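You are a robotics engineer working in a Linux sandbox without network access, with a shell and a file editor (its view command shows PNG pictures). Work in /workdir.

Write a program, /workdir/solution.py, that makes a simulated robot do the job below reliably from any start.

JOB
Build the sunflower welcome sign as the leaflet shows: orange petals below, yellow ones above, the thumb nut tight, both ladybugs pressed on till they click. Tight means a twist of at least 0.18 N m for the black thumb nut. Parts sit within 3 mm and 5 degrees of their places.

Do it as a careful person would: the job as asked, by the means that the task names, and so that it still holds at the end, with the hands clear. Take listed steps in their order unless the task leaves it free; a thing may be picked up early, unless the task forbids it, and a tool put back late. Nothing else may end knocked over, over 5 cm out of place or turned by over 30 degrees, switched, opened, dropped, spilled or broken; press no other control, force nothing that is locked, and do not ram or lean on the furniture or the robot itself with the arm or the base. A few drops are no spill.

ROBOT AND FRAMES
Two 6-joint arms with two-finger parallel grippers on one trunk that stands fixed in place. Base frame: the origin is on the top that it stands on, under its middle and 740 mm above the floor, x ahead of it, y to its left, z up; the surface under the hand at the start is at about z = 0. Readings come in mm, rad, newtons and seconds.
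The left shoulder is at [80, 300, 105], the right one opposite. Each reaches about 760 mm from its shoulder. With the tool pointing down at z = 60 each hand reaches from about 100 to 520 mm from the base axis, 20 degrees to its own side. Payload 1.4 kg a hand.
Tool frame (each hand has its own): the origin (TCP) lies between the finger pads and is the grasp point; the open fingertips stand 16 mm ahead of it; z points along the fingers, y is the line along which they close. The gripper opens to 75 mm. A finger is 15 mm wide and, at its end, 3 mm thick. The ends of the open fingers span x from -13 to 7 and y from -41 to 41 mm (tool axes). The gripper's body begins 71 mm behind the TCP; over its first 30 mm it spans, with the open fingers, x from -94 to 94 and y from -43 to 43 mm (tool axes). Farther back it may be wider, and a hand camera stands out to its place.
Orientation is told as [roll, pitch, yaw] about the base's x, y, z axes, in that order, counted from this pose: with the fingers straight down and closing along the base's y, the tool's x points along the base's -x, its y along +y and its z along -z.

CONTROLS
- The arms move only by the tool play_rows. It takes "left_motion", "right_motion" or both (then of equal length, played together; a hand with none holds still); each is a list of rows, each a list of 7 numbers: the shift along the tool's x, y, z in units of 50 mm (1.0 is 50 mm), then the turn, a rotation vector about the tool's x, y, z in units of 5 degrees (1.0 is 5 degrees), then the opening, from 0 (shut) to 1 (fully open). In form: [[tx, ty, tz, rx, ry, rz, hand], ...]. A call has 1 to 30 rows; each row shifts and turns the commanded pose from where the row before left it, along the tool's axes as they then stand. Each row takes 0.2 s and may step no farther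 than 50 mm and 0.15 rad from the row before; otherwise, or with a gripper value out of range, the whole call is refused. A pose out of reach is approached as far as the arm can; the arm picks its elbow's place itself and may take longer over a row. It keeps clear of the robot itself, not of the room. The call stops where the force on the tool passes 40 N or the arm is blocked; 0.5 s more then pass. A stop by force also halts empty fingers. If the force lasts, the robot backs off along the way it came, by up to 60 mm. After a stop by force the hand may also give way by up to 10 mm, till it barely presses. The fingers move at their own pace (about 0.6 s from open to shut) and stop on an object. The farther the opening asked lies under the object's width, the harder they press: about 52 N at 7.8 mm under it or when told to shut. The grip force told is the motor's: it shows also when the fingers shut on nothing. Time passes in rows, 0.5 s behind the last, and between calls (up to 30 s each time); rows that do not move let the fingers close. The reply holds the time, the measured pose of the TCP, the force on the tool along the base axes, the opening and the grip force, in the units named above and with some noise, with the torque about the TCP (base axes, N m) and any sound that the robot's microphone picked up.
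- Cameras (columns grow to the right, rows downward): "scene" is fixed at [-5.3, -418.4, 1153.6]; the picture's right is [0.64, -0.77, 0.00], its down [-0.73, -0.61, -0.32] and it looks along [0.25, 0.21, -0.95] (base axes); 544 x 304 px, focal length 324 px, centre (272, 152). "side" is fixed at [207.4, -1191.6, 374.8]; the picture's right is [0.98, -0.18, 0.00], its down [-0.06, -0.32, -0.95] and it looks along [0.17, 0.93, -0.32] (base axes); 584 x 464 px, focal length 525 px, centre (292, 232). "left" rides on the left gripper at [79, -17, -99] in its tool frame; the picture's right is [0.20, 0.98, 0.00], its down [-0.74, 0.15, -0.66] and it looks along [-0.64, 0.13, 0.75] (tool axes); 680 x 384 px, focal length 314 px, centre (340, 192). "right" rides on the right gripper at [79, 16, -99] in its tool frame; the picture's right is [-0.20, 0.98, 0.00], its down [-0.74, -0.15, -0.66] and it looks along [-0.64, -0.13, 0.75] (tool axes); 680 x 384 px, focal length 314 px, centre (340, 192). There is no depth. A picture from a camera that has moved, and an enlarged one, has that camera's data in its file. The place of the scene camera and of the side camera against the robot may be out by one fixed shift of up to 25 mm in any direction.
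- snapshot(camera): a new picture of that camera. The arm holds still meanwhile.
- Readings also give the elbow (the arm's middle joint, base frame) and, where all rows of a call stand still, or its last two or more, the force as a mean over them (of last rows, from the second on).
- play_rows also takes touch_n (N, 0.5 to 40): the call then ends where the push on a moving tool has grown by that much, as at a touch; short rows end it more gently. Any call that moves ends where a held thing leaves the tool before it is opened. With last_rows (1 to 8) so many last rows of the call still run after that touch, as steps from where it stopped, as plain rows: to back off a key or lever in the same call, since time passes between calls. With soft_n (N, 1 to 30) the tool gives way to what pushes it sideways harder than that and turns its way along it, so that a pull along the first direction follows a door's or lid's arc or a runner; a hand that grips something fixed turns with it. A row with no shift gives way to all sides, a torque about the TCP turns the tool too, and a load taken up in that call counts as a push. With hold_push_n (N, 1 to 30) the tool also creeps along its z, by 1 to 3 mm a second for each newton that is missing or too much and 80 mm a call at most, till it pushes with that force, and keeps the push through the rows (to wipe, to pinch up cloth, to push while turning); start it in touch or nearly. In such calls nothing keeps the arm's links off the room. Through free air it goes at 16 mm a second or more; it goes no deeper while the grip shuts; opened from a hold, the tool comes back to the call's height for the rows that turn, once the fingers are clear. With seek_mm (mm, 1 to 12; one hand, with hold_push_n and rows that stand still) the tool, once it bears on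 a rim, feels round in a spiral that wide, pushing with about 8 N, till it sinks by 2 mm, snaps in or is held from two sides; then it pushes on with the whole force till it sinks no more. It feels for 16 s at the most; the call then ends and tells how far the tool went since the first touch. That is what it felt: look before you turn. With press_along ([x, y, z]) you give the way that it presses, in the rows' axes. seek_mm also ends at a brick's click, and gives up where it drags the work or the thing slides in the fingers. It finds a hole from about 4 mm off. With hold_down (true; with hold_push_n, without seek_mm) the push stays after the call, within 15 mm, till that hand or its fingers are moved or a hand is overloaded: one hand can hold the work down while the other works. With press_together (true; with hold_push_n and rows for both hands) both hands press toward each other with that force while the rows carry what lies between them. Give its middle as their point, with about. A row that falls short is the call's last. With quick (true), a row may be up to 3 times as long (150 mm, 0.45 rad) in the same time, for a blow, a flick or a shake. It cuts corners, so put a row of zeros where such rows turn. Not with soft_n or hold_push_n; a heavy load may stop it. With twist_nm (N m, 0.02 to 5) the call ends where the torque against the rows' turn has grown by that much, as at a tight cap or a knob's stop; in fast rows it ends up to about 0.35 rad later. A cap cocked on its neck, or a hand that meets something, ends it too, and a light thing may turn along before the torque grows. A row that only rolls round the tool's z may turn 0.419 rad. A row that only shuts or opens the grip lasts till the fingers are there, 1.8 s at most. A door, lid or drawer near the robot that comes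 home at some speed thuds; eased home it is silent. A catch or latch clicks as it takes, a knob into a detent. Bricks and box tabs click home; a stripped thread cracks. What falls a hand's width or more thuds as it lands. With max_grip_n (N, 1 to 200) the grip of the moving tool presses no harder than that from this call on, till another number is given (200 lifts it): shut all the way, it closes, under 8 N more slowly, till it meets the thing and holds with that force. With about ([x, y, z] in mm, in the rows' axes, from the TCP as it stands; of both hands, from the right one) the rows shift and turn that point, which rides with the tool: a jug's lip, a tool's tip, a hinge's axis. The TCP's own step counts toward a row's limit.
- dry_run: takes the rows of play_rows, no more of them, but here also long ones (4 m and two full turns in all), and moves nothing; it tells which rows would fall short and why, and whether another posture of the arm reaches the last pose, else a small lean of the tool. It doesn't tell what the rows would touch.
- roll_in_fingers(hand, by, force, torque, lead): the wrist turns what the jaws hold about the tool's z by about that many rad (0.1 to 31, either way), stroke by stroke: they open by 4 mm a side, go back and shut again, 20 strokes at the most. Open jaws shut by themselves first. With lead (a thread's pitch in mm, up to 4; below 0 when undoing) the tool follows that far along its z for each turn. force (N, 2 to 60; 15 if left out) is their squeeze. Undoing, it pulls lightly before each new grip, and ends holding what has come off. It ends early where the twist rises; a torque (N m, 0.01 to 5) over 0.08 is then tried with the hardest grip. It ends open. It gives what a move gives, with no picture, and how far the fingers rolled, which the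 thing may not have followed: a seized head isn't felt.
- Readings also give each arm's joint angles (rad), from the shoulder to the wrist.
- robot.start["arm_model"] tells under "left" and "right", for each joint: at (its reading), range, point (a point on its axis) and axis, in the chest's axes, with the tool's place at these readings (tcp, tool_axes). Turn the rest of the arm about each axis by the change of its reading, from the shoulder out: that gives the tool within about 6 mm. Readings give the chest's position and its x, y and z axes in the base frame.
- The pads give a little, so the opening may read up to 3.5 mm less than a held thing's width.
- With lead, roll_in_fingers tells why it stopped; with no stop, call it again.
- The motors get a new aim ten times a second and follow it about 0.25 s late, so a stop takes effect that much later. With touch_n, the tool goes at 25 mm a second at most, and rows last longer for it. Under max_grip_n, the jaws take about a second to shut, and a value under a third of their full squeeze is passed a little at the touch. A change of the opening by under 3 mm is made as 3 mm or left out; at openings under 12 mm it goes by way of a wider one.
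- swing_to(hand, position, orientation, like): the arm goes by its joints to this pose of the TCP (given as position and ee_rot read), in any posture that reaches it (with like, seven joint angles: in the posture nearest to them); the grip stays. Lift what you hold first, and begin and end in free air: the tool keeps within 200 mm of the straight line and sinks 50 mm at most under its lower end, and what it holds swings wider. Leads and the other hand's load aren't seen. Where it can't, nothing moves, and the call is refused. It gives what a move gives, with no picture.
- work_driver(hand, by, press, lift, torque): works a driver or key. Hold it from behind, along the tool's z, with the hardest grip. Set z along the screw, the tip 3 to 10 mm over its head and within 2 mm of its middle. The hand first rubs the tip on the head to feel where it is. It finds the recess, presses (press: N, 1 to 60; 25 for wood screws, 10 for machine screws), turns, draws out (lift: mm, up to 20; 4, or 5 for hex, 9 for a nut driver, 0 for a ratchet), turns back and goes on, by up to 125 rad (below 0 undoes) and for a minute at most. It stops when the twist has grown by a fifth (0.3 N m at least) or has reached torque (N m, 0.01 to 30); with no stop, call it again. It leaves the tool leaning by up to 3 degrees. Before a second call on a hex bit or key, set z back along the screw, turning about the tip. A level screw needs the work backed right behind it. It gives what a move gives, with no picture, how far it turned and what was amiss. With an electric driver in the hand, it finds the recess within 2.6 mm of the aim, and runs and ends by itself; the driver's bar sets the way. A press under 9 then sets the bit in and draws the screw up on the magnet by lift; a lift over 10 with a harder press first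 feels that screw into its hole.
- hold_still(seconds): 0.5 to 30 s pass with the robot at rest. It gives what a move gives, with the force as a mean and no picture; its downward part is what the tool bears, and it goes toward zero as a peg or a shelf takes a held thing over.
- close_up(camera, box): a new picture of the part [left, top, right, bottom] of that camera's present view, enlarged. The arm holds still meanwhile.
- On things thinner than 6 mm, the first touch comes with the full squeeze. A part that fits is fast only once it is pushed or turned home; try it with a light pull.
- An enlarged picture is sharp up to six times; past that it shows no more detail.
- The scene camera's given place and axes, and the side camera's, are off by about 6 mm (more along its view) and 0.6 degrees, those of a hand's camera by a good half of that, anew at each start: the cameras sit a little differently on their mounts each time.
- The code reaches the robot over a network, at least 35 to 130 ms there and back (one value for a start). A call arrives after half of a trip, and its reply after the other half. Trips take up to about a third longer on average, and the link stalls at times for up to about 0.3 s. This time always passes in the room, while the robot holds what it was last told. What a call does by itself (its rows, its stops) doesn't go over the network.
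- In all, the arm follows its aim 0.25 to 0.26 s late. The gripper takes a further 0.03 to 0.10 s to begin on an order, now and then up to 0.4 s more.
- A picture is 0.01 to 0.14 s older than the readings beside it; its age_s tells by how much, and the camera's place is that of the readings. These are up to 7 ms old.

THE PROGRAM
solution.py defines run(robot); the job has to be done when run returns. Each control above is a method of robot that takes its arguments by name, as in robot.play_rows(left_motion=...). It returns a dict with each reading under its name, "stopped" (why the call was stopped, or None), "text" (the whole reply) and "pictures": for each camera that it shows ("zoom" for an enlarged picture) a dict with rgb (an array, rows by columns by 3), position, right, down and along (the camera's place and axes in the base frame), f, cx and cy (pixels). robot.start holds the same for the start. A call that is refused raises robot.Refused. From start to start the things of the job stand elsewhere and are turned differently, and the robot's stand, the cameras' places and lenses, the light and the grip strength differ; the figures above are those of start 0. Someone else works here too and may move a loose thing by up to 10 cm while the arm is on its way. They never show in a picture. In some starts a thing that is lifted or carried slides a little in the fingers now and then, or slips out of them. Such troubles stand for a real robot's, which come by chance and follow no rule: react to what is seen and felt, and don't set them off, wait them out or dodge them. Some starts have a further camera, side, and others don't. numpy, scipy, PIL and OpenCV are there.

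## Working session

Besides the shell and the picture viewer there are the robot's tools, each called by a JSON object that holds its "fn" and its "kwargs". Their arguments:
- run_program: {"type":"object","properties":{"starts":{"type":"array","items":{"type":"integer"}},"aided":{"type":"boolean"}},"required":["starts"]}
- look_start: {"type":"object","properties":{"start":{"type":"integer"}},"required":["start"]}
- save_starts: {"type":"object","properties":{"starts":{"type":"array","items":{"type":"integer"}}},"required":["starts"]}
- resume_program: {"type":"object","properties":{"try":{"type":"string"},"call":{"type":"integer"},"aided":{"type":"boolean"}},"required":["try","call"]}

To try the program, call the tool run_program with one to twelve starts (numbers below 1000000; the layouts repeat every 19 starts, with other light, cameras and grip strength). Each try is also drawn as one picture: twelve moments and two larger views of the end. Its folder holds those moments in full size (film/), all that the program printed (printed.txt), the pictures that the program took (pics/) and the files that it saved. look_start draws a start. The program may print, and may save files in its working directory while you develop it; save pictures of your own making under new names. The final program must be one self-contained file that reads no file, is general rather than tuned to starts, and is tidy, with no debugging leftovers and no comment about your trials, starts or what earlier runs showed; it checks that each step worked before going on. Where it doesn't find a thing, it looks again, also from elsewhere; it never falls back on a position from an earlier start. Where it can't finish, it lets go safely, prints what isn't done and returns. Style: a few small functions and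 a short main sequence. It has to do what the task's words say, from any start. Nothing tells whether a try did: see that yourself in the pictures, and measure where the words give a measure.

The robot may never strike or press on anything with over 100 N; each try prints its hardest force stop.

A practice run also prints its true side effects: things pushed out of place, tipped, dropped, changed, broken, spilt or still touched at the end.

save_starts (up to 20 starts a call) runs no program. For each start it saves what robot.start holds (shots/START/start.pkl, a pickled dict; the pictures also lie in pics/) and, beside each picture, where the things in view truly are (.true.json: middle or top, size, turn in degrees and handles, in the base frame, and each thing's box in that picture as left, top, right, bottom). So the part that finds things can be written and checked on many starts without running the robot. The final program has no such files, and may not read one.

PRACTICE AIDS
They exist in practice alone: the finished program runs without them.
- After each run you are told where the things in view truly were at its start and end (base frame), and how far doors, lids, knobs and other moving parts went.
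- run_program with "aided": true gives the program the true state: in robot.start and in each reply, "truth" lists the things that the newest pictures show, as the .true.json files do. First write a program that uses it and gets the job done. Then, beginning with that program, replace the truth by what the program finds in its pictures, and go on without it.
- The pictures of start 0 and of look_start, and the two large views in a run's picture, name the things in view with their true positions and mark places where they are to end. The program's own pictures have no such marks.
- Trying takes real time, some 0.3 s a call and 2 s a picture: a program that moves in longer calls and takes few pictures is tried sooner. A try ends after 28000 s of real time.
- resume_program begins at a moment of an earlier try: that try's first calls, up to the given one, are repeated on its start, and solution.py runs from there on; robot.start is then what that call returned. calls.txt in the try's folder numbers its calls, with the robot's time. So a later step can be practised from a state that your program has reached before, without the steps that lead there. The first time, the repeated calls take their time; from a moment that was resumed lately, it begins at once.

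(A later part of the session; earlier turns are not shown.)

```bash
cd /workdir; ls; wc -l src/*; cat mk.sh; cat ed.py; cat src/a_shapes.py
```

```text
an1.py
an2.py
base0.py
base1.py
base2.py
bundle.py
dev.py
ds.py
ed.py
f001.jpg
f002.jpg
f003.jpg
f004.jpg
f005.jpg
f006.jpg
f007.jpg
f008.jpg
f009.jpg
f010.jpg
f011.jpg
f012.jpg
f013.jpg
f014.jpg
f015.jpg
f016.jpg
f017.jpg
f018.jpg
f019.jpg
f020.jpg
f021.jpg
f022.jpg
f023.jpg
f024.jpg
f025.jpg
f026.jpg
f027.jpg
f028.jpg
f029.jpg
f030.jpg
f031.jpg
f032.jpg
f033.jpg
f034.jpg
f035.jpg
f036.jpg
f037.jpg
f038.jpg
f039.jpg
f040.jpg
f041.jpg
f042.jpg
f043.jpg
f044.jpg
f045.jpg
f046.jpg
f047.jpg
f048.jpg
f049.jpg
f050.jpg
f051.jpg
f052.jpg
f053.jpg
f054.jpg
f055.jpg
f056.jpg
f057.jpg
f058.jpg
f059.jpg
f060.jpg
f061.jpg
f062.jpg
f063.jpg
f064.jpg
f065.jpg
f066.jpg
f067.jpg
f068.jpg
f069.jpg
f070.jpg
f071.jpg
f072.jpg
f073.jpg
f074.jpg
f075.jpg
f076.jpg
f077.jpg
f078.jpg
f079.jpg
f080.jpg
f081.jpg
f082.jpg
f083.jpg
f084.jpg
f085.jpg
f086.jpg
f087.jpg
f088.jpg
f089.jpg
f090.jpg
f091.jpg
f092.jpg
f093.jpg
f094.jpg
f095.jpg
f096.jpg
f097.jpg
f098.jpg
fake.py
fitboard.py
fitfinger.py
fitparts.py
fitparts2.py
kin.py
ld.py
lg.sh
m1.py
m2.py
m3.py
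m4.py
mk.sh
mont.py
pic.py
pics
rp.py
runs
shots
show.py
sits.py
solution.py
src
start0
t1.py
t10.py
t11.py
t12.py
t13.py
t14.py
t15.py
t16.py
t17.py
t18.py
t19.py
t2.py
t20.py
t21.py
t22.py
t23.py
t24.py
t25.py
t26.py
t27.py
t28.py
t29.py
t3.py
t30.py
t31.py
t32.py
t33.py
t34.py
t4.py
t5.py
t6.py
t7.py
t8.py
t9.py
tmp
   239 src/a_shapes.py
   349 src/b_vision.py
     2 src/blank
   268 src/c_arm.py
   251 src/d_bench.py
   125 src/dbg.py
   200 src/e_job.py
    19 src/e_test.py
    41 src/e_x1.py
    22 src/e_x2.py
    99 src/e_x3.py
     9 src/e_x4.py
    59 src/e_x5.py
   271 src/f_do.py
     1 src/keys.py
  1955 total
#!/bin/bash
cd /workdir
for f in a_shapes b_vision c_arm d_bench e_job f_do; do cat src/$f.py; echo; echo; done > solution.py
cat "$@" >> solution.py
python -c "import ast;ast.parse(open('solution.py').read())"
def sub(f,a,b):
    s=open(f).read(); assert s.count(a)==1,(f,a,s.count(a)); open(f,'w').write(s.replace(a,b))
def between(f,a,b,new):
    s=open(f).read(); i=s.index(a); j=s.index(b,i) if b else len(s); open(f,'w').write(s[:i]+new+s[j:])
A,B,C,D,E_,F=[f'src/{n}.py' for n in 'a_shapes b_vision c_arm d_bench e_job f_do'.split()]
"""Builds the sunflower welcome sign.

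Lengths are in mm, angles in rad; a pose is a 4x4 matrix, in the base frame unless said otherwise.
The things are found by colour and then measured by laying their outlines on the edges in a hand
camera's picture. A held part and its place are measured in the same picture, so the errors of the
arm's readings drop out.
"""
from collections import namedtuple
from contextlib import suppress
from functools import partial

import cv2
import numpy as np
from numpy import pi
from numpy.linalg import inv, norm
from scipy.linalg import block_diag
from scipy.ndimage import gaussian_filter, gaussian_filter1d, map_coordinates
from scipy.spatial import ConvexHull
from scipy.spatial.transform import Rotation


class Setback(Exception):
    """A step went wrong and has to be tried afresh."""


# ---------------------------------------------------------------- poses (single or stacked)

def pose(x=0, y=0, z=0, rx=0, ry=0, rz=0):
    """The pose with this origin and this rotation vector."""
    v = np.stack(np.broadcast_arrays(x, y, z, rx, ry, rz), -1).astype(float)
    T = np.zeros(v.shape[:-1] + (4, 4))
    turns = Rotation.from_rotvec(v[..., 3:].reshape(-1, 3))
    T[..., :3, :3] = turns.as_matrix().reshape(T[..., :3, :3].shape)
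    T[..., :3, 3], T[..., 3, 3] = v[..., :3], 1
    return T


def frame(origin, axes):
    """The pose with this origin and these x, y and z axes."""
    return pose(*origin, *Rotation.from_matrix(np.transpose(axes)).as_rotvec())


def twist(T):
    """The origin and the rotation vector of a pose."""
    turns = Rotation.from_matrix(T[..., :3, :3].reshape(-1, 3, 3)).as_rotvec()
    return np.concatenate([T[..., :3, 3], turns.reshape(T[..., :3, 3].shape)], -1)


def carry(T, points):
    """Points given in the frame T, in the frame that T is given in."""
    return points @ T[..., :3, :3].swapaxes(-1, -2) + T[..., None, :3, 3]


def apart(A, B):
    """The distance and the angle between two poses."""
    step = twist(inv(A) @ B)
    return norm(step[..., :3], axis=-1), norm(step[..., 3:], axis=-1)


def grid(*axes):
    """All combinations of the values, one flat array for each list of values."""
    return [values.ravel() for values in np.meshgrid(*axes, indexing='ij')]


# ---------------------------------------------------------------- shapes

class Solid:
    """A convex piece of a thing. Its edges are kept as samples of four vectors each:
    the point, the step to the next sample and the normals of the two faces."""

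    def __init__(self, colour, corners):
        self.colour, self.corners = colour, np.array(corners, float)
        hull = ConvexHull(self.corners)
        self.planes = np.unique(hull.equations.round(4), axis=0)
        self.centre = self.corners.mean(0)
        self.radius = norm(self.corners - self.centre, axis=1).max()
        face, side = grid(np.arange(hull.nsimplex), range(3))
        faces = hull.equations[[face, hull.neighbors[face, side]], :3]
        a, b = (self.corners[hull.simplices[face, (side + k) % 3]] for k in (1, 2))
        length = norm(b - a, axis=1)
        crease = (face < hull.neighbors[face, side]) & (norm(faces[0] - faces[1], axis=1) > 1e-3)
        count = np.ceil(length / 2).astype(int) * crease * bool(colour)
        edge = np.repeat(np.arange(len(face)), count)
        along = (np.arange(len(edge)) - (count.cumsum() - count)[edge] + 0.5) / count[edge]
        step = (b - a)[edge] / count[edge, None]
        self.edges = np.stack([a[edge] + (b - a)[edge] * along[:, None], step, *faces[:, edge]], 1)


def box(colour, x, y, z, at=pose()):
    return Solid(colour, carry(at, np.column_stack(grid(x, y, z))))


def lathe(colour, profile, sides=12, at=pose()):
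    """A turned piece; the profile lists (radius, height)."""
    angles = np.arange(sides) * 2 * pi / sides
    corners = [(r * np.cos(a), r * np.sin(a), z) for r, z in profile for a in angles]
    return Solid(colour, carry(at, np.array(corners)))


def blade(colour, length, width):
    """A petal or a leaf, its tip towards +x."""
    stations = np.array([0, .06, .12, .2, .3, .4, .5, .6, .7, .8, .9, 1]) - 0.5
    shares = np.array([.324, .497, .641, .799, .936, 1, .989, .904, .753, .551, .311, .053])
    return Solid(colour, [(s * (length - 2 * bevel), sign * (w - bevel), z)
                          for bevel, z in ((0.9, 0), (0, 0.9), (0, 10.7), (0.3, 11))
                          for s, w in zip(stations, shares * width / 2) for sign in (1, -1)])


def peg(at):
    return lathe('wood', [(3, 0), (3, 8.2), (2.3, 9.5)], at=at)


def fingers(width):
    """Both fingers in the tool's frame; a section is (z, far x, inner y, outer y)."""
    sections = [(15.6, -4, -0.2, 2.8), (-10.7, -28.2, 0.7, 7.4), (-35, -50.6, 2.4, 17.6)]
    return [Solid('black', [(x, sign * (width / 2 + y), z) for z, far, inner, outer in pair
                            for x, y in ((7, inner), (7, outer), (far, inner), (far, inner + 2))])
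            for sign in (1, -1) for pair in (sections[:2], sections[1:])]


def gripper_body(width):
    """What lies behind the fingers, in the tool's frame."""
    roots = [box(None, (-98, 8), (sign * width / 2, sign * (width / 2 + 33)), (-70, -33))
             for sign in (1, -1)]
    return roots + [box(None, (-94, 12), (-45, 45), (-85, -60))]


SIXTHS = pose(rz=np.arange(6) * pi / 3)
FLOWER = pose(x=-56)
POST = FLOWER @ pose(rz=pi / 6)
TALL_PEGS = [pose(109.86, sign * 69.73, rz=sign * pi / 10) for sign in (1, -1)]

# turns: the headings in which a kind looks different. grip: its width between the fingers, and
# x and z of the fingertips on it. entry: how far it goes down over its pegs.
Kind = namedtuple('Kind', 'name colour solids turns grip entry', defaults=(None, None, None))
ALL_ROUND = np.arange(72) * pi / 36

BOARD = Kind('board', 'blue', [
    Solid('blue', [(sx * (166 + r * np.cos(a)), sy * (103.5 + r * np.sin(a)), z)
                   for r, z in ((12.8, 0), (14, 1.2), (14, 14.8), (12.8, 16))
                   for a in np.linspace(0, pi / 2, 7) for sx in (1, -1) for sy in (1, -1)]),
    lathe('wood', [(9.3, 16), (9.3, 64.5), (8.5, 66)], 6, POST),
    lathe(None, [(3, 66), (3, 78)], at=POST),
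    *[peg(FLOWER @ sixth @ pose(r, 0, 16)) for sixth in SIXTHS for r in (34, 51)],
    *[piece for at in TALL_PEGS for piece in (
        peg(at @ pose(-28, 0, 16)), lathe('wood', [(4.55, 16), (4.55, 27)], at=at),
        lathe('wood', [(3.1, 27), (3.1, 34), (2.1, 35.6)], at=at))]], ALL_ROUND[:36])
ORANGE = Kind('orange petal', 'orange', [blade('orange', 91.55, 44.9)], ALL_ROUND, (45, -5, 2), 9.5)
YELLOW = Kind('yellow petal', 'yellow', [blade('yellow', 81.95, 45.1)], ALL_ROUND, (45, -4.5, 2), 9.5)
LEAF = Kind('leaf', 'green', [blade('green', 87.7, 46.7)], ALL_ROUND, (46.5, -5, 2), 19.6)
STAR = Kind('star plate', 'wood', [
    lathe('wood', [(30.6, 0), (30.6, 6)], 32), lathe(None, [(17.6, 6), (17.6, 17)], 24),
    *[box('wood', (20, 69.8), (-6.8, 6.8), (0, 6), sixth) for sixth in SIXTHS],
    *[peg(sixth @ pose(r, 0, 6)) for sixth in SIXTHS for r in (34, 51)]],
    ALL_ROUND[:12], (35, 0, 8), 51)
DISC = Kind('seed disc', 'brown', [
    lathe('brown', [(55.5, 0), (56, 0.5), (56, 9.5), (54.5, 11)], 48),
    lathe(None, [(24, 11), (24, 22)], 24)], [0], (48, 0, 13), 34)
NUT = Kind('thumb nut', 'jet', [
    lathe('jet', [(14.6, 0), (16, 1.4), (16, 12.6), (14.6, 14)], 24)], [0], (32, 0, 3), 5.5)
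BUG = Kind('ladybug', 'red', [lathe('red', [(10.8, 0)] + [(11.55, 0.8)] + [
    (11.55 * np.cos(a), 9.2 + 8.9 * np.sin(a)) for a in np.linspace(0, 1.45, 6)], 24)],
    [0], (23, 0, 2), 8.1)
BLADES = (ORANGE, YELLOW, LEAF)
PARTS = (DISC, STAR, ORANGE, YELLOW, LEAF, BUG, NUT)
# The leaflet's frame lies under the middle of its lower edge, x pointing to its back.
SHEET = pose(ry=0.58)
LEAFLET = Kind('leaflet', None, [
    Solid(None, [(x, y, z) for x, z in ((0, 0), (170, 260), (200, 0)) for y in (-215, 215)]),
    box(None, (190, 300), (-900, 900), (0, 600))], None)
TRUNK = Kind('trunk', None, [
    lathe(None, [(56, 0), (53, 135)]), lathe(None, [(35, 100), (35, 500)], at=pose(ry=-0.3)),
    *[piece for y in (300, -300) for piece in (
        box(None, (22, 98), (y - 102, y + 102), (0, 6)), lathe(None, [(50, 0), (50, 110)], at=pose(60, y)))]],
    None)
PARKED_ARM = Kind('parked arm', None, [lathe(None, [(68, 0), (68, 140), (50, 330)])], None)
CLUTTER = Kind('whatever may lie on the table', None, [box(None, (-100, 900), (-1000, 700), (0, 22))], None)


class Thing:
    def __init__(self, kind, T):
        self.kind, self.T = kind, T
        self.support = 0    # the share of its outline that was found in the last picture
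        self.edges = 0      # the length of that outline in pixels
        self.riders = []    # the parts that sit on it
        self.clicked = False


def symmetries(kind):
    """The turns that leave the look of a kind unchanged."""
    return pose(rz=ALL_ROUND[::len(kind.turns)])


def footprint(kind):
    """Points all over the underside of a part."""
    corners = np.vstack([solid.corners for solid in kind.solids]) * [1, 1, 0]
    points = np.vstack([corners * share for share in (1, 0.75, 0.5, 0.25, 0)])
    return points[np.unique(points // 9, axis=0, return_index=True)[1]]


def nearby(things, distance, colour=None):
    """The faces of each solid of the things, with the rays or points that come close to it.
    distance(centre) tells how far each ray or point lies from that centre."""
    for thing in things:
        for solid in thing.kind.solids:
            if colour in (None, solid.colour):
                close = np.flatnonzero(distance(carry(thing.T, solid.centre[None])[0]) < solid.radius)
                if len(close):
                    yield solid.planes @ inv(thing.T), close


def hidden(points, eye, things, colour=None):
    """Whether each point is hidden from the eye by the things, or by their pieces of one colour."""
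    rays = (eye - points) / norm(eye - points, axis=1)[:, None]
    result = np.zeros(len(points), bool)

    def distance(centre):
        return np.sqrt(np.abs((eye - centre) @ (eye - centre) - (rays @ (eye - centre)) ** 2))

    for planes, close in nearby(things, distance, colour):
        height = points[close] @ planes[:, :3].T + planes[:, 3] + 0.25
        climb = (eye - points[close]) @ planes[:, :3].T + 1e-9
        enter = np.where(climb < 0, -height / climb, 0).max(1)
        result[close] |= enter < np.where(climb > 0, -height / climb, 1).min(1)
    return result


def clearance(points, things, enough):
    """How far each point lies from the things, as far as that is under enough."""
    flat, enough = points.reshape(-1, 3), np.broadcast_to(enough, points.shape[:-1]).ravel()
    result, square = enough.astype(float), (flat ** 2).sum(1)

    def distance(centre):
        return np.sqrt(np.abs(square - flat @ (2 * centre) + centre @ centre)) - enough

    for planes, close in nearby(things, distance):
        gap = (flat[close] @ planes[:, :3].T + planes[:, 3]).max(1)
        result[close] = np.minimum(result[close], gap)
    return result.reshape(points.shape[:-1])
```

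```bash
cd /workdir; cat src/b_vision.py
```

```text
# ---------------------------------------------------------------- pictures

FLAT = (12, 12, 0.1, 0.002, 0.002, 0.25)     # the spread of a part's pose: on the table,
ROUGH = (12, 12, 2.5, 0.002, 0.002, 0.25)    # the same while the camera's height is in doubt,
ANYHOW = (8, 8, 8, 0.2, 0.2, 0.25)           # and wherever it may have fallen
CELL = 2                                     # mm in one cell of the table's map
CORNER = np.array([-80, -980])               # x and y of its first cell
CELLS = np.dstack([*(CORNER[:, None, None] + CELL * np.indices((450, 800))), np.zeros((450, 800))])
# Shares of red, green and blue, how far gloss may pale them, the range of brightness, and the
# colours that this one is easily taken for.
COLOURS = {'blue': ((.34, .54, 1), .15, (.13, 2), ['grey']),
           'green': ((.39, 1, .28), .15, (.11, 2), ['grey']),
           'red': ((1, .17, .15), .15, (.16, 2), ['orange']),
           'orange': ((1, .45, .07), .28, (.3, 2), ['yellow', 'wood', 'red']),
           'yellow': ((1, .81, .08), .3, (.28, 2), ['orange', 'wood']),
           'wood': ((1, .79, .52), 0, (.25, 2), ['grey', 'yellow', 'orange']),
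           'brown': ((1, .56, .37), 0, (.08, .36), ['grey']),
           'black': ((1, .95, .9), 0, (.01, .17), ['grey']),
           'jet': ((1, .95, .9), 0, (.01, .17), ['grey']),
           'grey': ((1, 1, .99), 0, (.3, 2), ['black'])}


def table_colour(rgb):
    """The colour cast of a picture, taken from its pale pixels."""
    pixels = rgb[::4, ::4].reshape(-1, 3).astype(float)
    low, high = pixels.min(1), pixels.max(1)
    pale = pixels[(low > high / 2) & (high > 75) & (high < 245)]
    return np.median(pale / pale[:, 1:2], 0)


def unlikeness(rgb, cast):
    """For each colour, how far each pixel is from it."""
    shares = cv2.GaussianBlur(rgb, (0, 0), 0.6) / np.float32(255 * cast) + 0.04
    light, result = shares.max(2), {}
    shares /= light[..., None]
    for name, (shade, gloss, brightness, _) in COLOURS.items():
        result[name], to_white = np.abs(np.log(light / light.clip(*brightness))) / 2, 1 - np.float32(shade)
        for row in range(0, len(rgb), 100):
            off = shares[row:row + 100] - np.float32(shade)
            off -= (off @ to_white / (to_white @ to_white)).clip(0, gloss)[..., None] * to_white
            result[name][row:row + 100] += norm(off, axis=2)
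    return result


def sharp_scene(robot, zoom=3):
    """The scene camera's picture, put together from enlarged parts."""
    whole = robot.start['pictures']['scene']
    size = np.array(whole['rgb'].shape[1::-1])
    sharp = dict(whole, **{key: zoom * whole[key] for key in ('f', 'cx', 'cy')})
    sharp['rgb'] = cv2.resize(whole['rgb'], None, fx=zoom, fy=zoom)
    for corner in np.column_stack(grid(range(zoom), range(zoom))):
        box = np.clip([size * corner // zoom - 2, size * (corner + 1) // zoom + 2], 0, size)
        part = robot.close_up(camera='scene', box=box.ravel().tolist())['pictures']['zoom']
        scale = sharp['f'] / part['f']
        shift = [sharp[key] - 0.5 - scale * (part[key] - 0.5) for key in ('cx', 'cy')]
        cv2.warpAffine(part['rgb'], np.c_[scale * np.eye(2), shift], (zoom * size).tolist(), sharp['rgb'],
                       borderMode=cv2.BORDER_TRANSPARENT)
    return sharp


def nominal_camera(picture):
    return frame(picture['position'], [picture['right'], picture['down'], picture['along']])


class View:
    """A picture, with the pose of its camera and the things that block its sight."""

    def __init__(self, picture, camera, cast):
        self.rgb, self.T = picture['rgb'].astype(np.float32), camera
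        self.linear = (self.rgb / 255) ** 2.2       # blurred edges keep their place only in linear light
        self.f, self.middle = picture['f'], np.array([picture['cx'], picture['cy']]) - 0.5
        self.size = np.array(self.rgb.shape[1::-1])
        self.unlike, self.blockers = unlikeness(self.rgb, cast), []

    def project(self, points):
        local = carry(inv(self.T), points)
        return self.f * local[..., :2] / np.maximum(local[..., 2:], 1) + self.middle

    def mask(self, colour):
        rivals = np.min([self.unlike[rival] for rival in COLOURS[colour][3]], 0)
        return np.uint8(self.unlike[colour] < rivals.clip(0, 0.33))

    def shows(self, pixels):
        return ((pixels > 3) & (pixels < self.size - 4)).all(-1)

    def sample(self, image, pixels):
        pixels = np.clip(pixels, -1, self.size).astype(np.float32)
        return cv2.remap(image, pixels, None, cv2.INTER_LINEAR, borderMode=cv2.BORDER_REPLICATE)

    def open_cells(self, known):
        """The cells of the table's map that the picture shows, and not at a grazing angle."""
        eye = self.T[:3, 3]
        cells = CELLS[::2, ::2].reshape(-1, 3)
        shown = self.shows(self.project(cells)) & (norm(cells - eye, axis=1) < 200 + 1.7 * eye[2])
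        shown[shown] = ~hidden(cells[shown], eye, self.blockers + known)
        shown = cv2.erode(shown.reshape(225, 400).astype(np.uint8), np.ones((3, 3)))
        return shown.repeat(2, 0).repeat(2, 1) > 0

    def shadow(self, kind, T):
        """For each solid, the outline of the cells that it hides."""
        eye = self.T[:3, 3]
        for solid in kind.solids:
            if solid.colour == kind.colour:
                rays = carry(T, solid.corners) - eye
                cells = (eye[:2] - rays[:, :2] * eye[2] / rays[:, 2:] - CORNER) / CELL
                yield cv2.convexHull(np.int32(cells[:, ::-1] * 16))[:, 0]


def paint(outlines):
    """Outlines (in sixteenths of a cell) as a small mask, and the cell of its corner."""
    outlines = list(outlines)
    corner = np.vstack(outlines).min(0) // 16
    mask = np.zeros((np.vstack(outlines).max(0) // 16 - corner + 2)[::-1], np.float32)
    for outline in outlines:
        cv2.fillConvexPoly(mask, outline - 16 * corner, 1, shift=4)
    return mask, corner[::-1]


def window(image, corner, size):
    """A piece of the table's map, with zeros beyond its border."""
    shift = np.float32([[1, 0, -corner[1]], [0, 1, -corner[0]]])
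    return cv2.warpAffine(image, shift, tuple(int(n) for n in size[::-1]), flags=cv2.INTER_NEAREST)


def best_match(view, kind, votes, cell, height):
    """The pose near this cell at which the kind covers the most votes, and their share."""
    eye = view.T[:3, 3]
    top = max(solid.centre[2] for solid in kind.solids if solid.colour == kind.colour) + height
    place = eye[:2] + (CORNER + CELL * cell - eye[:2]) * (1 - top / eye[2])
    reach, best = int(kind.solids[0].radius * 0.7 / CELL) + 2, (0, None)
    for turn in kind.turns:
        mask, corner = paint(view.shadow(kind, pose(*place, height, rz=turn)))
        area = window(votes, corner - reach, np.array(mask.shape) + 2 * reach)
        _, share, _, at = cv2.minMaxLoc(cv2.matchTemplate(area, mask, cv2.TM_CCORR) / mask.sum())
        if share > best[0]:
            shift = (np.array(at[::-1]) - reach) * CELL * (1 - top / eye[2])
            best = share, pose(*(place + shift), height, rz=turn)
    return best


def find(view, kind, shown, height=0, least=0.4):
    """The things of a kind that lie flat in the shown cells, roughly; their cells are struck off."""
    own = view.sample(view.mask(kind.colour), view.project(CELLS))
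    own = cv2.morphologyEx(own, cv2.MORPH_CLOSE, np.ones((4, 4))) * shown
    count, _, stats, middles = cv2.connectedComponentsWithStats(own)
    found, smallest = [], least * kind.solids[0].radius ** 2 / CELL ** 2
    for blob in 1 + np.argsort(-stats[1:, cv2.CC_STAT_AREA])[:16]:
        for _ in range(3 if stats[blob, cv2.CC_STAT_AREA] > smallest else 0):
            votes = np.float32(2.0 * own - 1) * shown
            share, T = best_match(view, kind, votes, middles[blob, ::-1], height)
            if share < least:
                break
            found.append(Thing(kind, T))
            found[-1].support = share
            for outline in view.shadow(kind, T):
                cv2.fillConvexPoly(shown.view(np.uint8), outline, 0, shift=4)
    return found


def share_shown(thing, shown):
    """The share of a part's footprint that lies in the shown cells."""
    cells = (carry(thing.T, footprint(thing.kind))[:, :2] - CORNER) // CELL
    return shown[tuple(np.clip(cells, 0, np.array(shown.shape) - 1).astype(int).T)].mean()


def both_ways(kind, poses):
    """The poses and, for a blade, the same with its tip to the other side."""
    return [T @ turn for turn in [pose(), pose(x=-10, rz=pi)][:1 + (kind in BLADES)] for T in poses]


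def best_fit(views, kind, poses, known, spread, reaches):
    """Fits a thing of the kind from each of the poses; gives the one that the pictures bear out best."""
    trials = [Thing(kind, T) for T in poses]
    for trial in trials:
        fit(views, [trial], known, [slack_of(trial, spread)], reaches)
    return max(trials, key=lambda trial: trial.support * trial.edges ** 0.2)


def find_parts(view, shown, known, expected):
    """All parts in the shown cells: those that stand out by colour, and those expected there."""
    left, eye = shown.copy(), view.T[:3, 3]
    found = [thing for kind in PARTS for thing in find(view, kind, left)]
    found += [Thing(thing.kind, thing.T) for thing in expected if share_shown(thing, shown) > 0.5
              and not any(t.kind is thing.kind and apart(thing.T, t.T)[0] < 25 for t in found)]
    for thing in found:
        reach = np.clip(8 * view.f / apart(view.T, thing.T)[0], 5, 16)
        T = best_fit([view], thing.kind, both_ways(thing.kind, [thing.T]), known, ROUGH, (reach, 5, 2)).T
        thing.T = pose(*(eye + (T[:3, 3] - eye) * eye[2] / (eye[2] - T[2, 3])), rz=twist(T)[5])
    return found


def colour_votes(view, colour, known, points):
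    """For each point 1 where the picture shows the colour and no known thing explains that,
    -1 where it shows another colour, and else 0."""
    eye, pixels = view.T[:3, 3], view.project(points)
    column, row = np.clip(pixels.round(), 0, view.size - 1).astype(int).T
    explained = hidden(eye + 3 * (points - eye), eye, known, colour)
    in_sight = view.shows(pixels) & ~hidden(points, eye, view.blockers + known)
    return in_sight * np.where(view.mask(colour)[row, column], ~explained, -1)


def find_stray(views, part, known, dice):
    """The best guess for a part that lies anyhow within a hand's width of its last known pose."""
    size, low = (66, 66, 26), np.r_[part.T[:2, 3] - 130, 0]
    points = low + 4 * np.indices(size).reshape(3, -1).T
    votes = sum(colour_votes(view, part.kind.colour, known, points) for view in views).reshape(size).astype(float)
    top = part.kind.solids[0].corners[:, 2].max()
    body = np.vstack([footprint(part.kind) + [0, 0, share * top] for share in (0.2, 0.7)])
    centre = points[gaussian_filter(votes, 2).argmax()]
    poses = pose(*centre, rz=ALL_ROUND) @ pose(z=-top / 2)
    for scatter in (1, 0.6, 0.3, 0.15):
        steps = dice.normal(0, scatter, (3000, 6)) * [12, 12, 8, 0.45, 0.45, 0.3]
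        poses = poses[dice.integers(len(poses), size=3000)] @ pose(*steps.T)
        score = map_coordinates(votes, ((carry(poses, body) - low) / 4).T, order=1).mean(0)
        poses = poses[np.argsort(-score * (poses[:, 2, 2] > -0.2))[:40]]
    return best_fit(views, part.kind, [part.T] + both_ways(part.kind, poses[:4]), known, ANYHOW, (14, 8, 4, 2))


def find_leaflet(view):
    """The pose at which the leaflet's lower rim is brightest against its surroundings, or None."""
    along, up = np.linspace(-205, 205, 15), np.linspace(15, 130, 7)
    light = np.log(view.rgb.min(2) + 20)
    x, y = grid(np.arange(420, 800, 5), np.arange(-550, 250, 7))

    def rim(poses, inset):
        points = [(0, y, inset) for y in along] + [(0, s * (215 - inset), z) for s in (1, -1) for z in up]
        pixels = view.project(carry(poses @ SHEET, np.array(points)))
        pixels = np.clip(pixels.round().astype(int), 0, view.size - 1)
        return light[pixels[..., 1], pixels[..., 0]]

    least, best = 0.15, None
    for turn in np.arange(-0.3, 0.31, 0.03):
        poses = pose(x, y, rz=turn)
        contrast = np.clip(rim(poses, 7) - rim(poses, -7), -0.3, 0.3).mean(1)
        if contrast.max() > least:
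            least, best = contrast.max(), poses[contrast.argmax()]
    return best


class Slack:
    """A freedom to move about a centre that some things share, and how far it is likely used."""

    def __init__(self, centre, spread, things):
        self.centre, self.things, self.used = centre, things, np.zeros(6)
        self.covariance = np.diag(np.square(spread))

    def move(self, step):
        self.used += step
        motion = self.centre @ pose(*step) @ inv(self.centre)
        for thing in self.things:
            thing.T = motion @ thing.T


def slack_of(thing, spread, riders=()):
    """A thing's own slack; a round thing does not show its turn."""
    return Slack(thing.T, (*spread[:5], spread[5] if len(thing.kind.turns) > 1 else 1e-5), [thing, *riders])


def outline(view, thing, scene):
    """The thing's outline as far as it shows against other colours: for each sample the point in
    the thing's frame, the pixel, the outward normal there, the length in pixels and the colour."""
    solids, eye = thing.kind.solids, view.T[:3, 3]
    edges = np.concatenate([solid.edges for solid in solids])
    colours = np.concatenate([np.full(len(solid.edges), solid.colour) for solid in solids])
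    sight = (inv(thing.T) @ view.T)[:3, 3] - edges[:, 0]
    keep = (edges[:, 2:] @ sight[..., None]).prod((1, 2)) < 0
    keep[keep] = view.shows(view.project(carry(thing.T, edges[keep, 0])))
    keep[keep] = ~hidden(carry(thing.T, edges[keep, 0]), eye, scene)
    point, step, left, right = edges[keep].swapaxes(0, 1)
    pixel, ahead, out = view.project(carry(thing.T, np.array(
        [point, point + step / 10, point + (left + right) / 10])))
    normal = (ahead - pixel)[:, ::-1] * [10, -10]
    length = norm(normal, axis=1) + 1e-9
    normal *= (np.sign((normal * (out - pixel)).sum(1)) / length)[:, None]
    beside = np.c_[(pixel + 2.5 * normal - view.middle) / view.f, np.ones(len(pixel))]
    colours, shows = colours[keep], np.ones(len(pixel), bool)
    for colour in set(colours):
        shows[colours == colour] = ~hidden(carry(view.T, 2000 * beside[colours == colour]), eye, scene, colour)
    return point[shows], pixel[shows], normal[shows], length[shows], colours[shows]


def edge_offsets(view, pixel, normal, colours, reach):
    """How far out along each normal the colour ends, in pixels; nan where it does not."""
    steps = np.arange(-reach - 3, reach + 3.1, 0.5)
    lines = pixel[:, None] + normal[:, None] * steps[:, None]
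    slope, seen = (norm(gaussian_filter1d(view.sample(image, lines), 1.5, axis=1, order=1), axis=2)
                   for image in (view.linear, view.rgb))
    unlike = np.zeros(slope.shape)
    for colour in set(colours):
        unlike[colours == colour] = view.sample(view.unlike[colour], lines[colours == colour])
    inside = np.roll(unlike, 4, 1)
    change = np.roll(unlike, -4, 1) - inside
    jet = colours == 'jet'      # it has the colour of its own shadow; only a sharp step tells them apart
    if jet.any():
        light = np.log(view.sample(view.rgb, lines[jet]) + 30)
        sharp, soft = (gaussian_filter1d(light, width, axis=1, order=1) for width in (1.5, 4))
        slope[jet] = norm(sharp, axis=2)
        change[jet] = 3.5 * (slope[jet] - norm(soft, axis=2)) * ((change[jet] > 0.08) | (sharp.sum(2) > 0))
    peak = (slope >= np.roll(slope, 1, 1)) & (slope >= np.roll(slope, -1, 1)) & (np.abs(steps) <= reach)
    score = peak * (seen > 1.2) * (change - 0.08).clip(0, 0.4) * (0.6 - inside).clip(0, 0.3)
    score *= np.sqrt(seen) / (1 + (steps / reach) ** 2)
    rows, best = np.arange(len(pixel)), np.clip(score.argmax(1), 1, len(steps) - 2)
    a, b, c = (slope[rows, best + k] for k in (-1, 0, 1))
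    offset = steps[best] + 0.25 * (a - c) / (a - 2 * b + c - 1e-9)
    return np.where(score[rows, best] > 0, offset, np.nan)


def fit(views, things, known, slacks, reaches, shared=0):
    """Uses the slacks to lay the things' outlines on the pictures' edges, which are sought within
    each of the reaches (pixels) in turn. shared adds to the covariance of the first two slacks.
    Gives the covariance that is left."""
    covariance = block_diag(*[slack.covariance for slack in slacks])
    covariance[:12, :12] += shared
    for reach in reaches:
        matches = []
        for thing in things:
            thing.edges = met = 0
            for view in views:
                point, pixel, normal, length, colours = outline(view, thing, things + known + view.blockers)
                if len(point):
                    offset = edge_offsets(view, pixel, normal, colours, reach)
                    ok, target = ~np.isnan(offset), (pixel * normal).sum(1) + offset
                    matches.append((view, thing, point[ok], normal[ok], target[ok], length[ok]))
                    thing.edges, met = thing.edges + length.sum(), met + length[np.abs(offset) < 1.2].sum()
            thing.support = met / max(thing.edges, 1)
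        for tolerance in (reach / 2, reach / 3, reach / 4):
            left = adjust(matches, slacks, inv(covariance), tolerance)
    return left


def adjust(matches, slacks, stiffness, tolerance):
    """One robust least-squares step of the slacks; gives their covariance."""
    A, b = stiffness, stiffness @ np.concatenate([slack.used for slack in slacks])
    for view, thing, point, normal, target, length in matches:
        points = carry(thing.T, point)
        miss, *moved = (view.project(points + 0.01 * np.eye(4, 3, -1)[:, None]) * normal).sum(2) - target
        slope = (np.array(moved) - miss).T / 0.01
        J = np.zeros((len(miss), len(slacks), 6))
        for k, slack in enumerate(slacks):
            sense = (thing in slack.things) - (view in slack.things)
            if sense:
                lever, local = carry(inv(slack.centre), points), slope @ slack.centre[:3, :3]
                J[:, k] = sense * np.hstack([local, np.cross(lever, local)])
        J = J.reshape(len(miss), len(b))
        weight = np.minimum(length, 4) / (2 + 2 * tolerance ** 2) / (1 + (miss / tolerance) ** 2) ** 2
        A, b = A + J.T @ (J * weight[:, None]), b + J.T @ (miss * weight)
    for slack, step in zip(slacks, -np.linalg.solve(A, b).reshape(-1, 6)):
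        slack.move(step)
    return inv(A)
```

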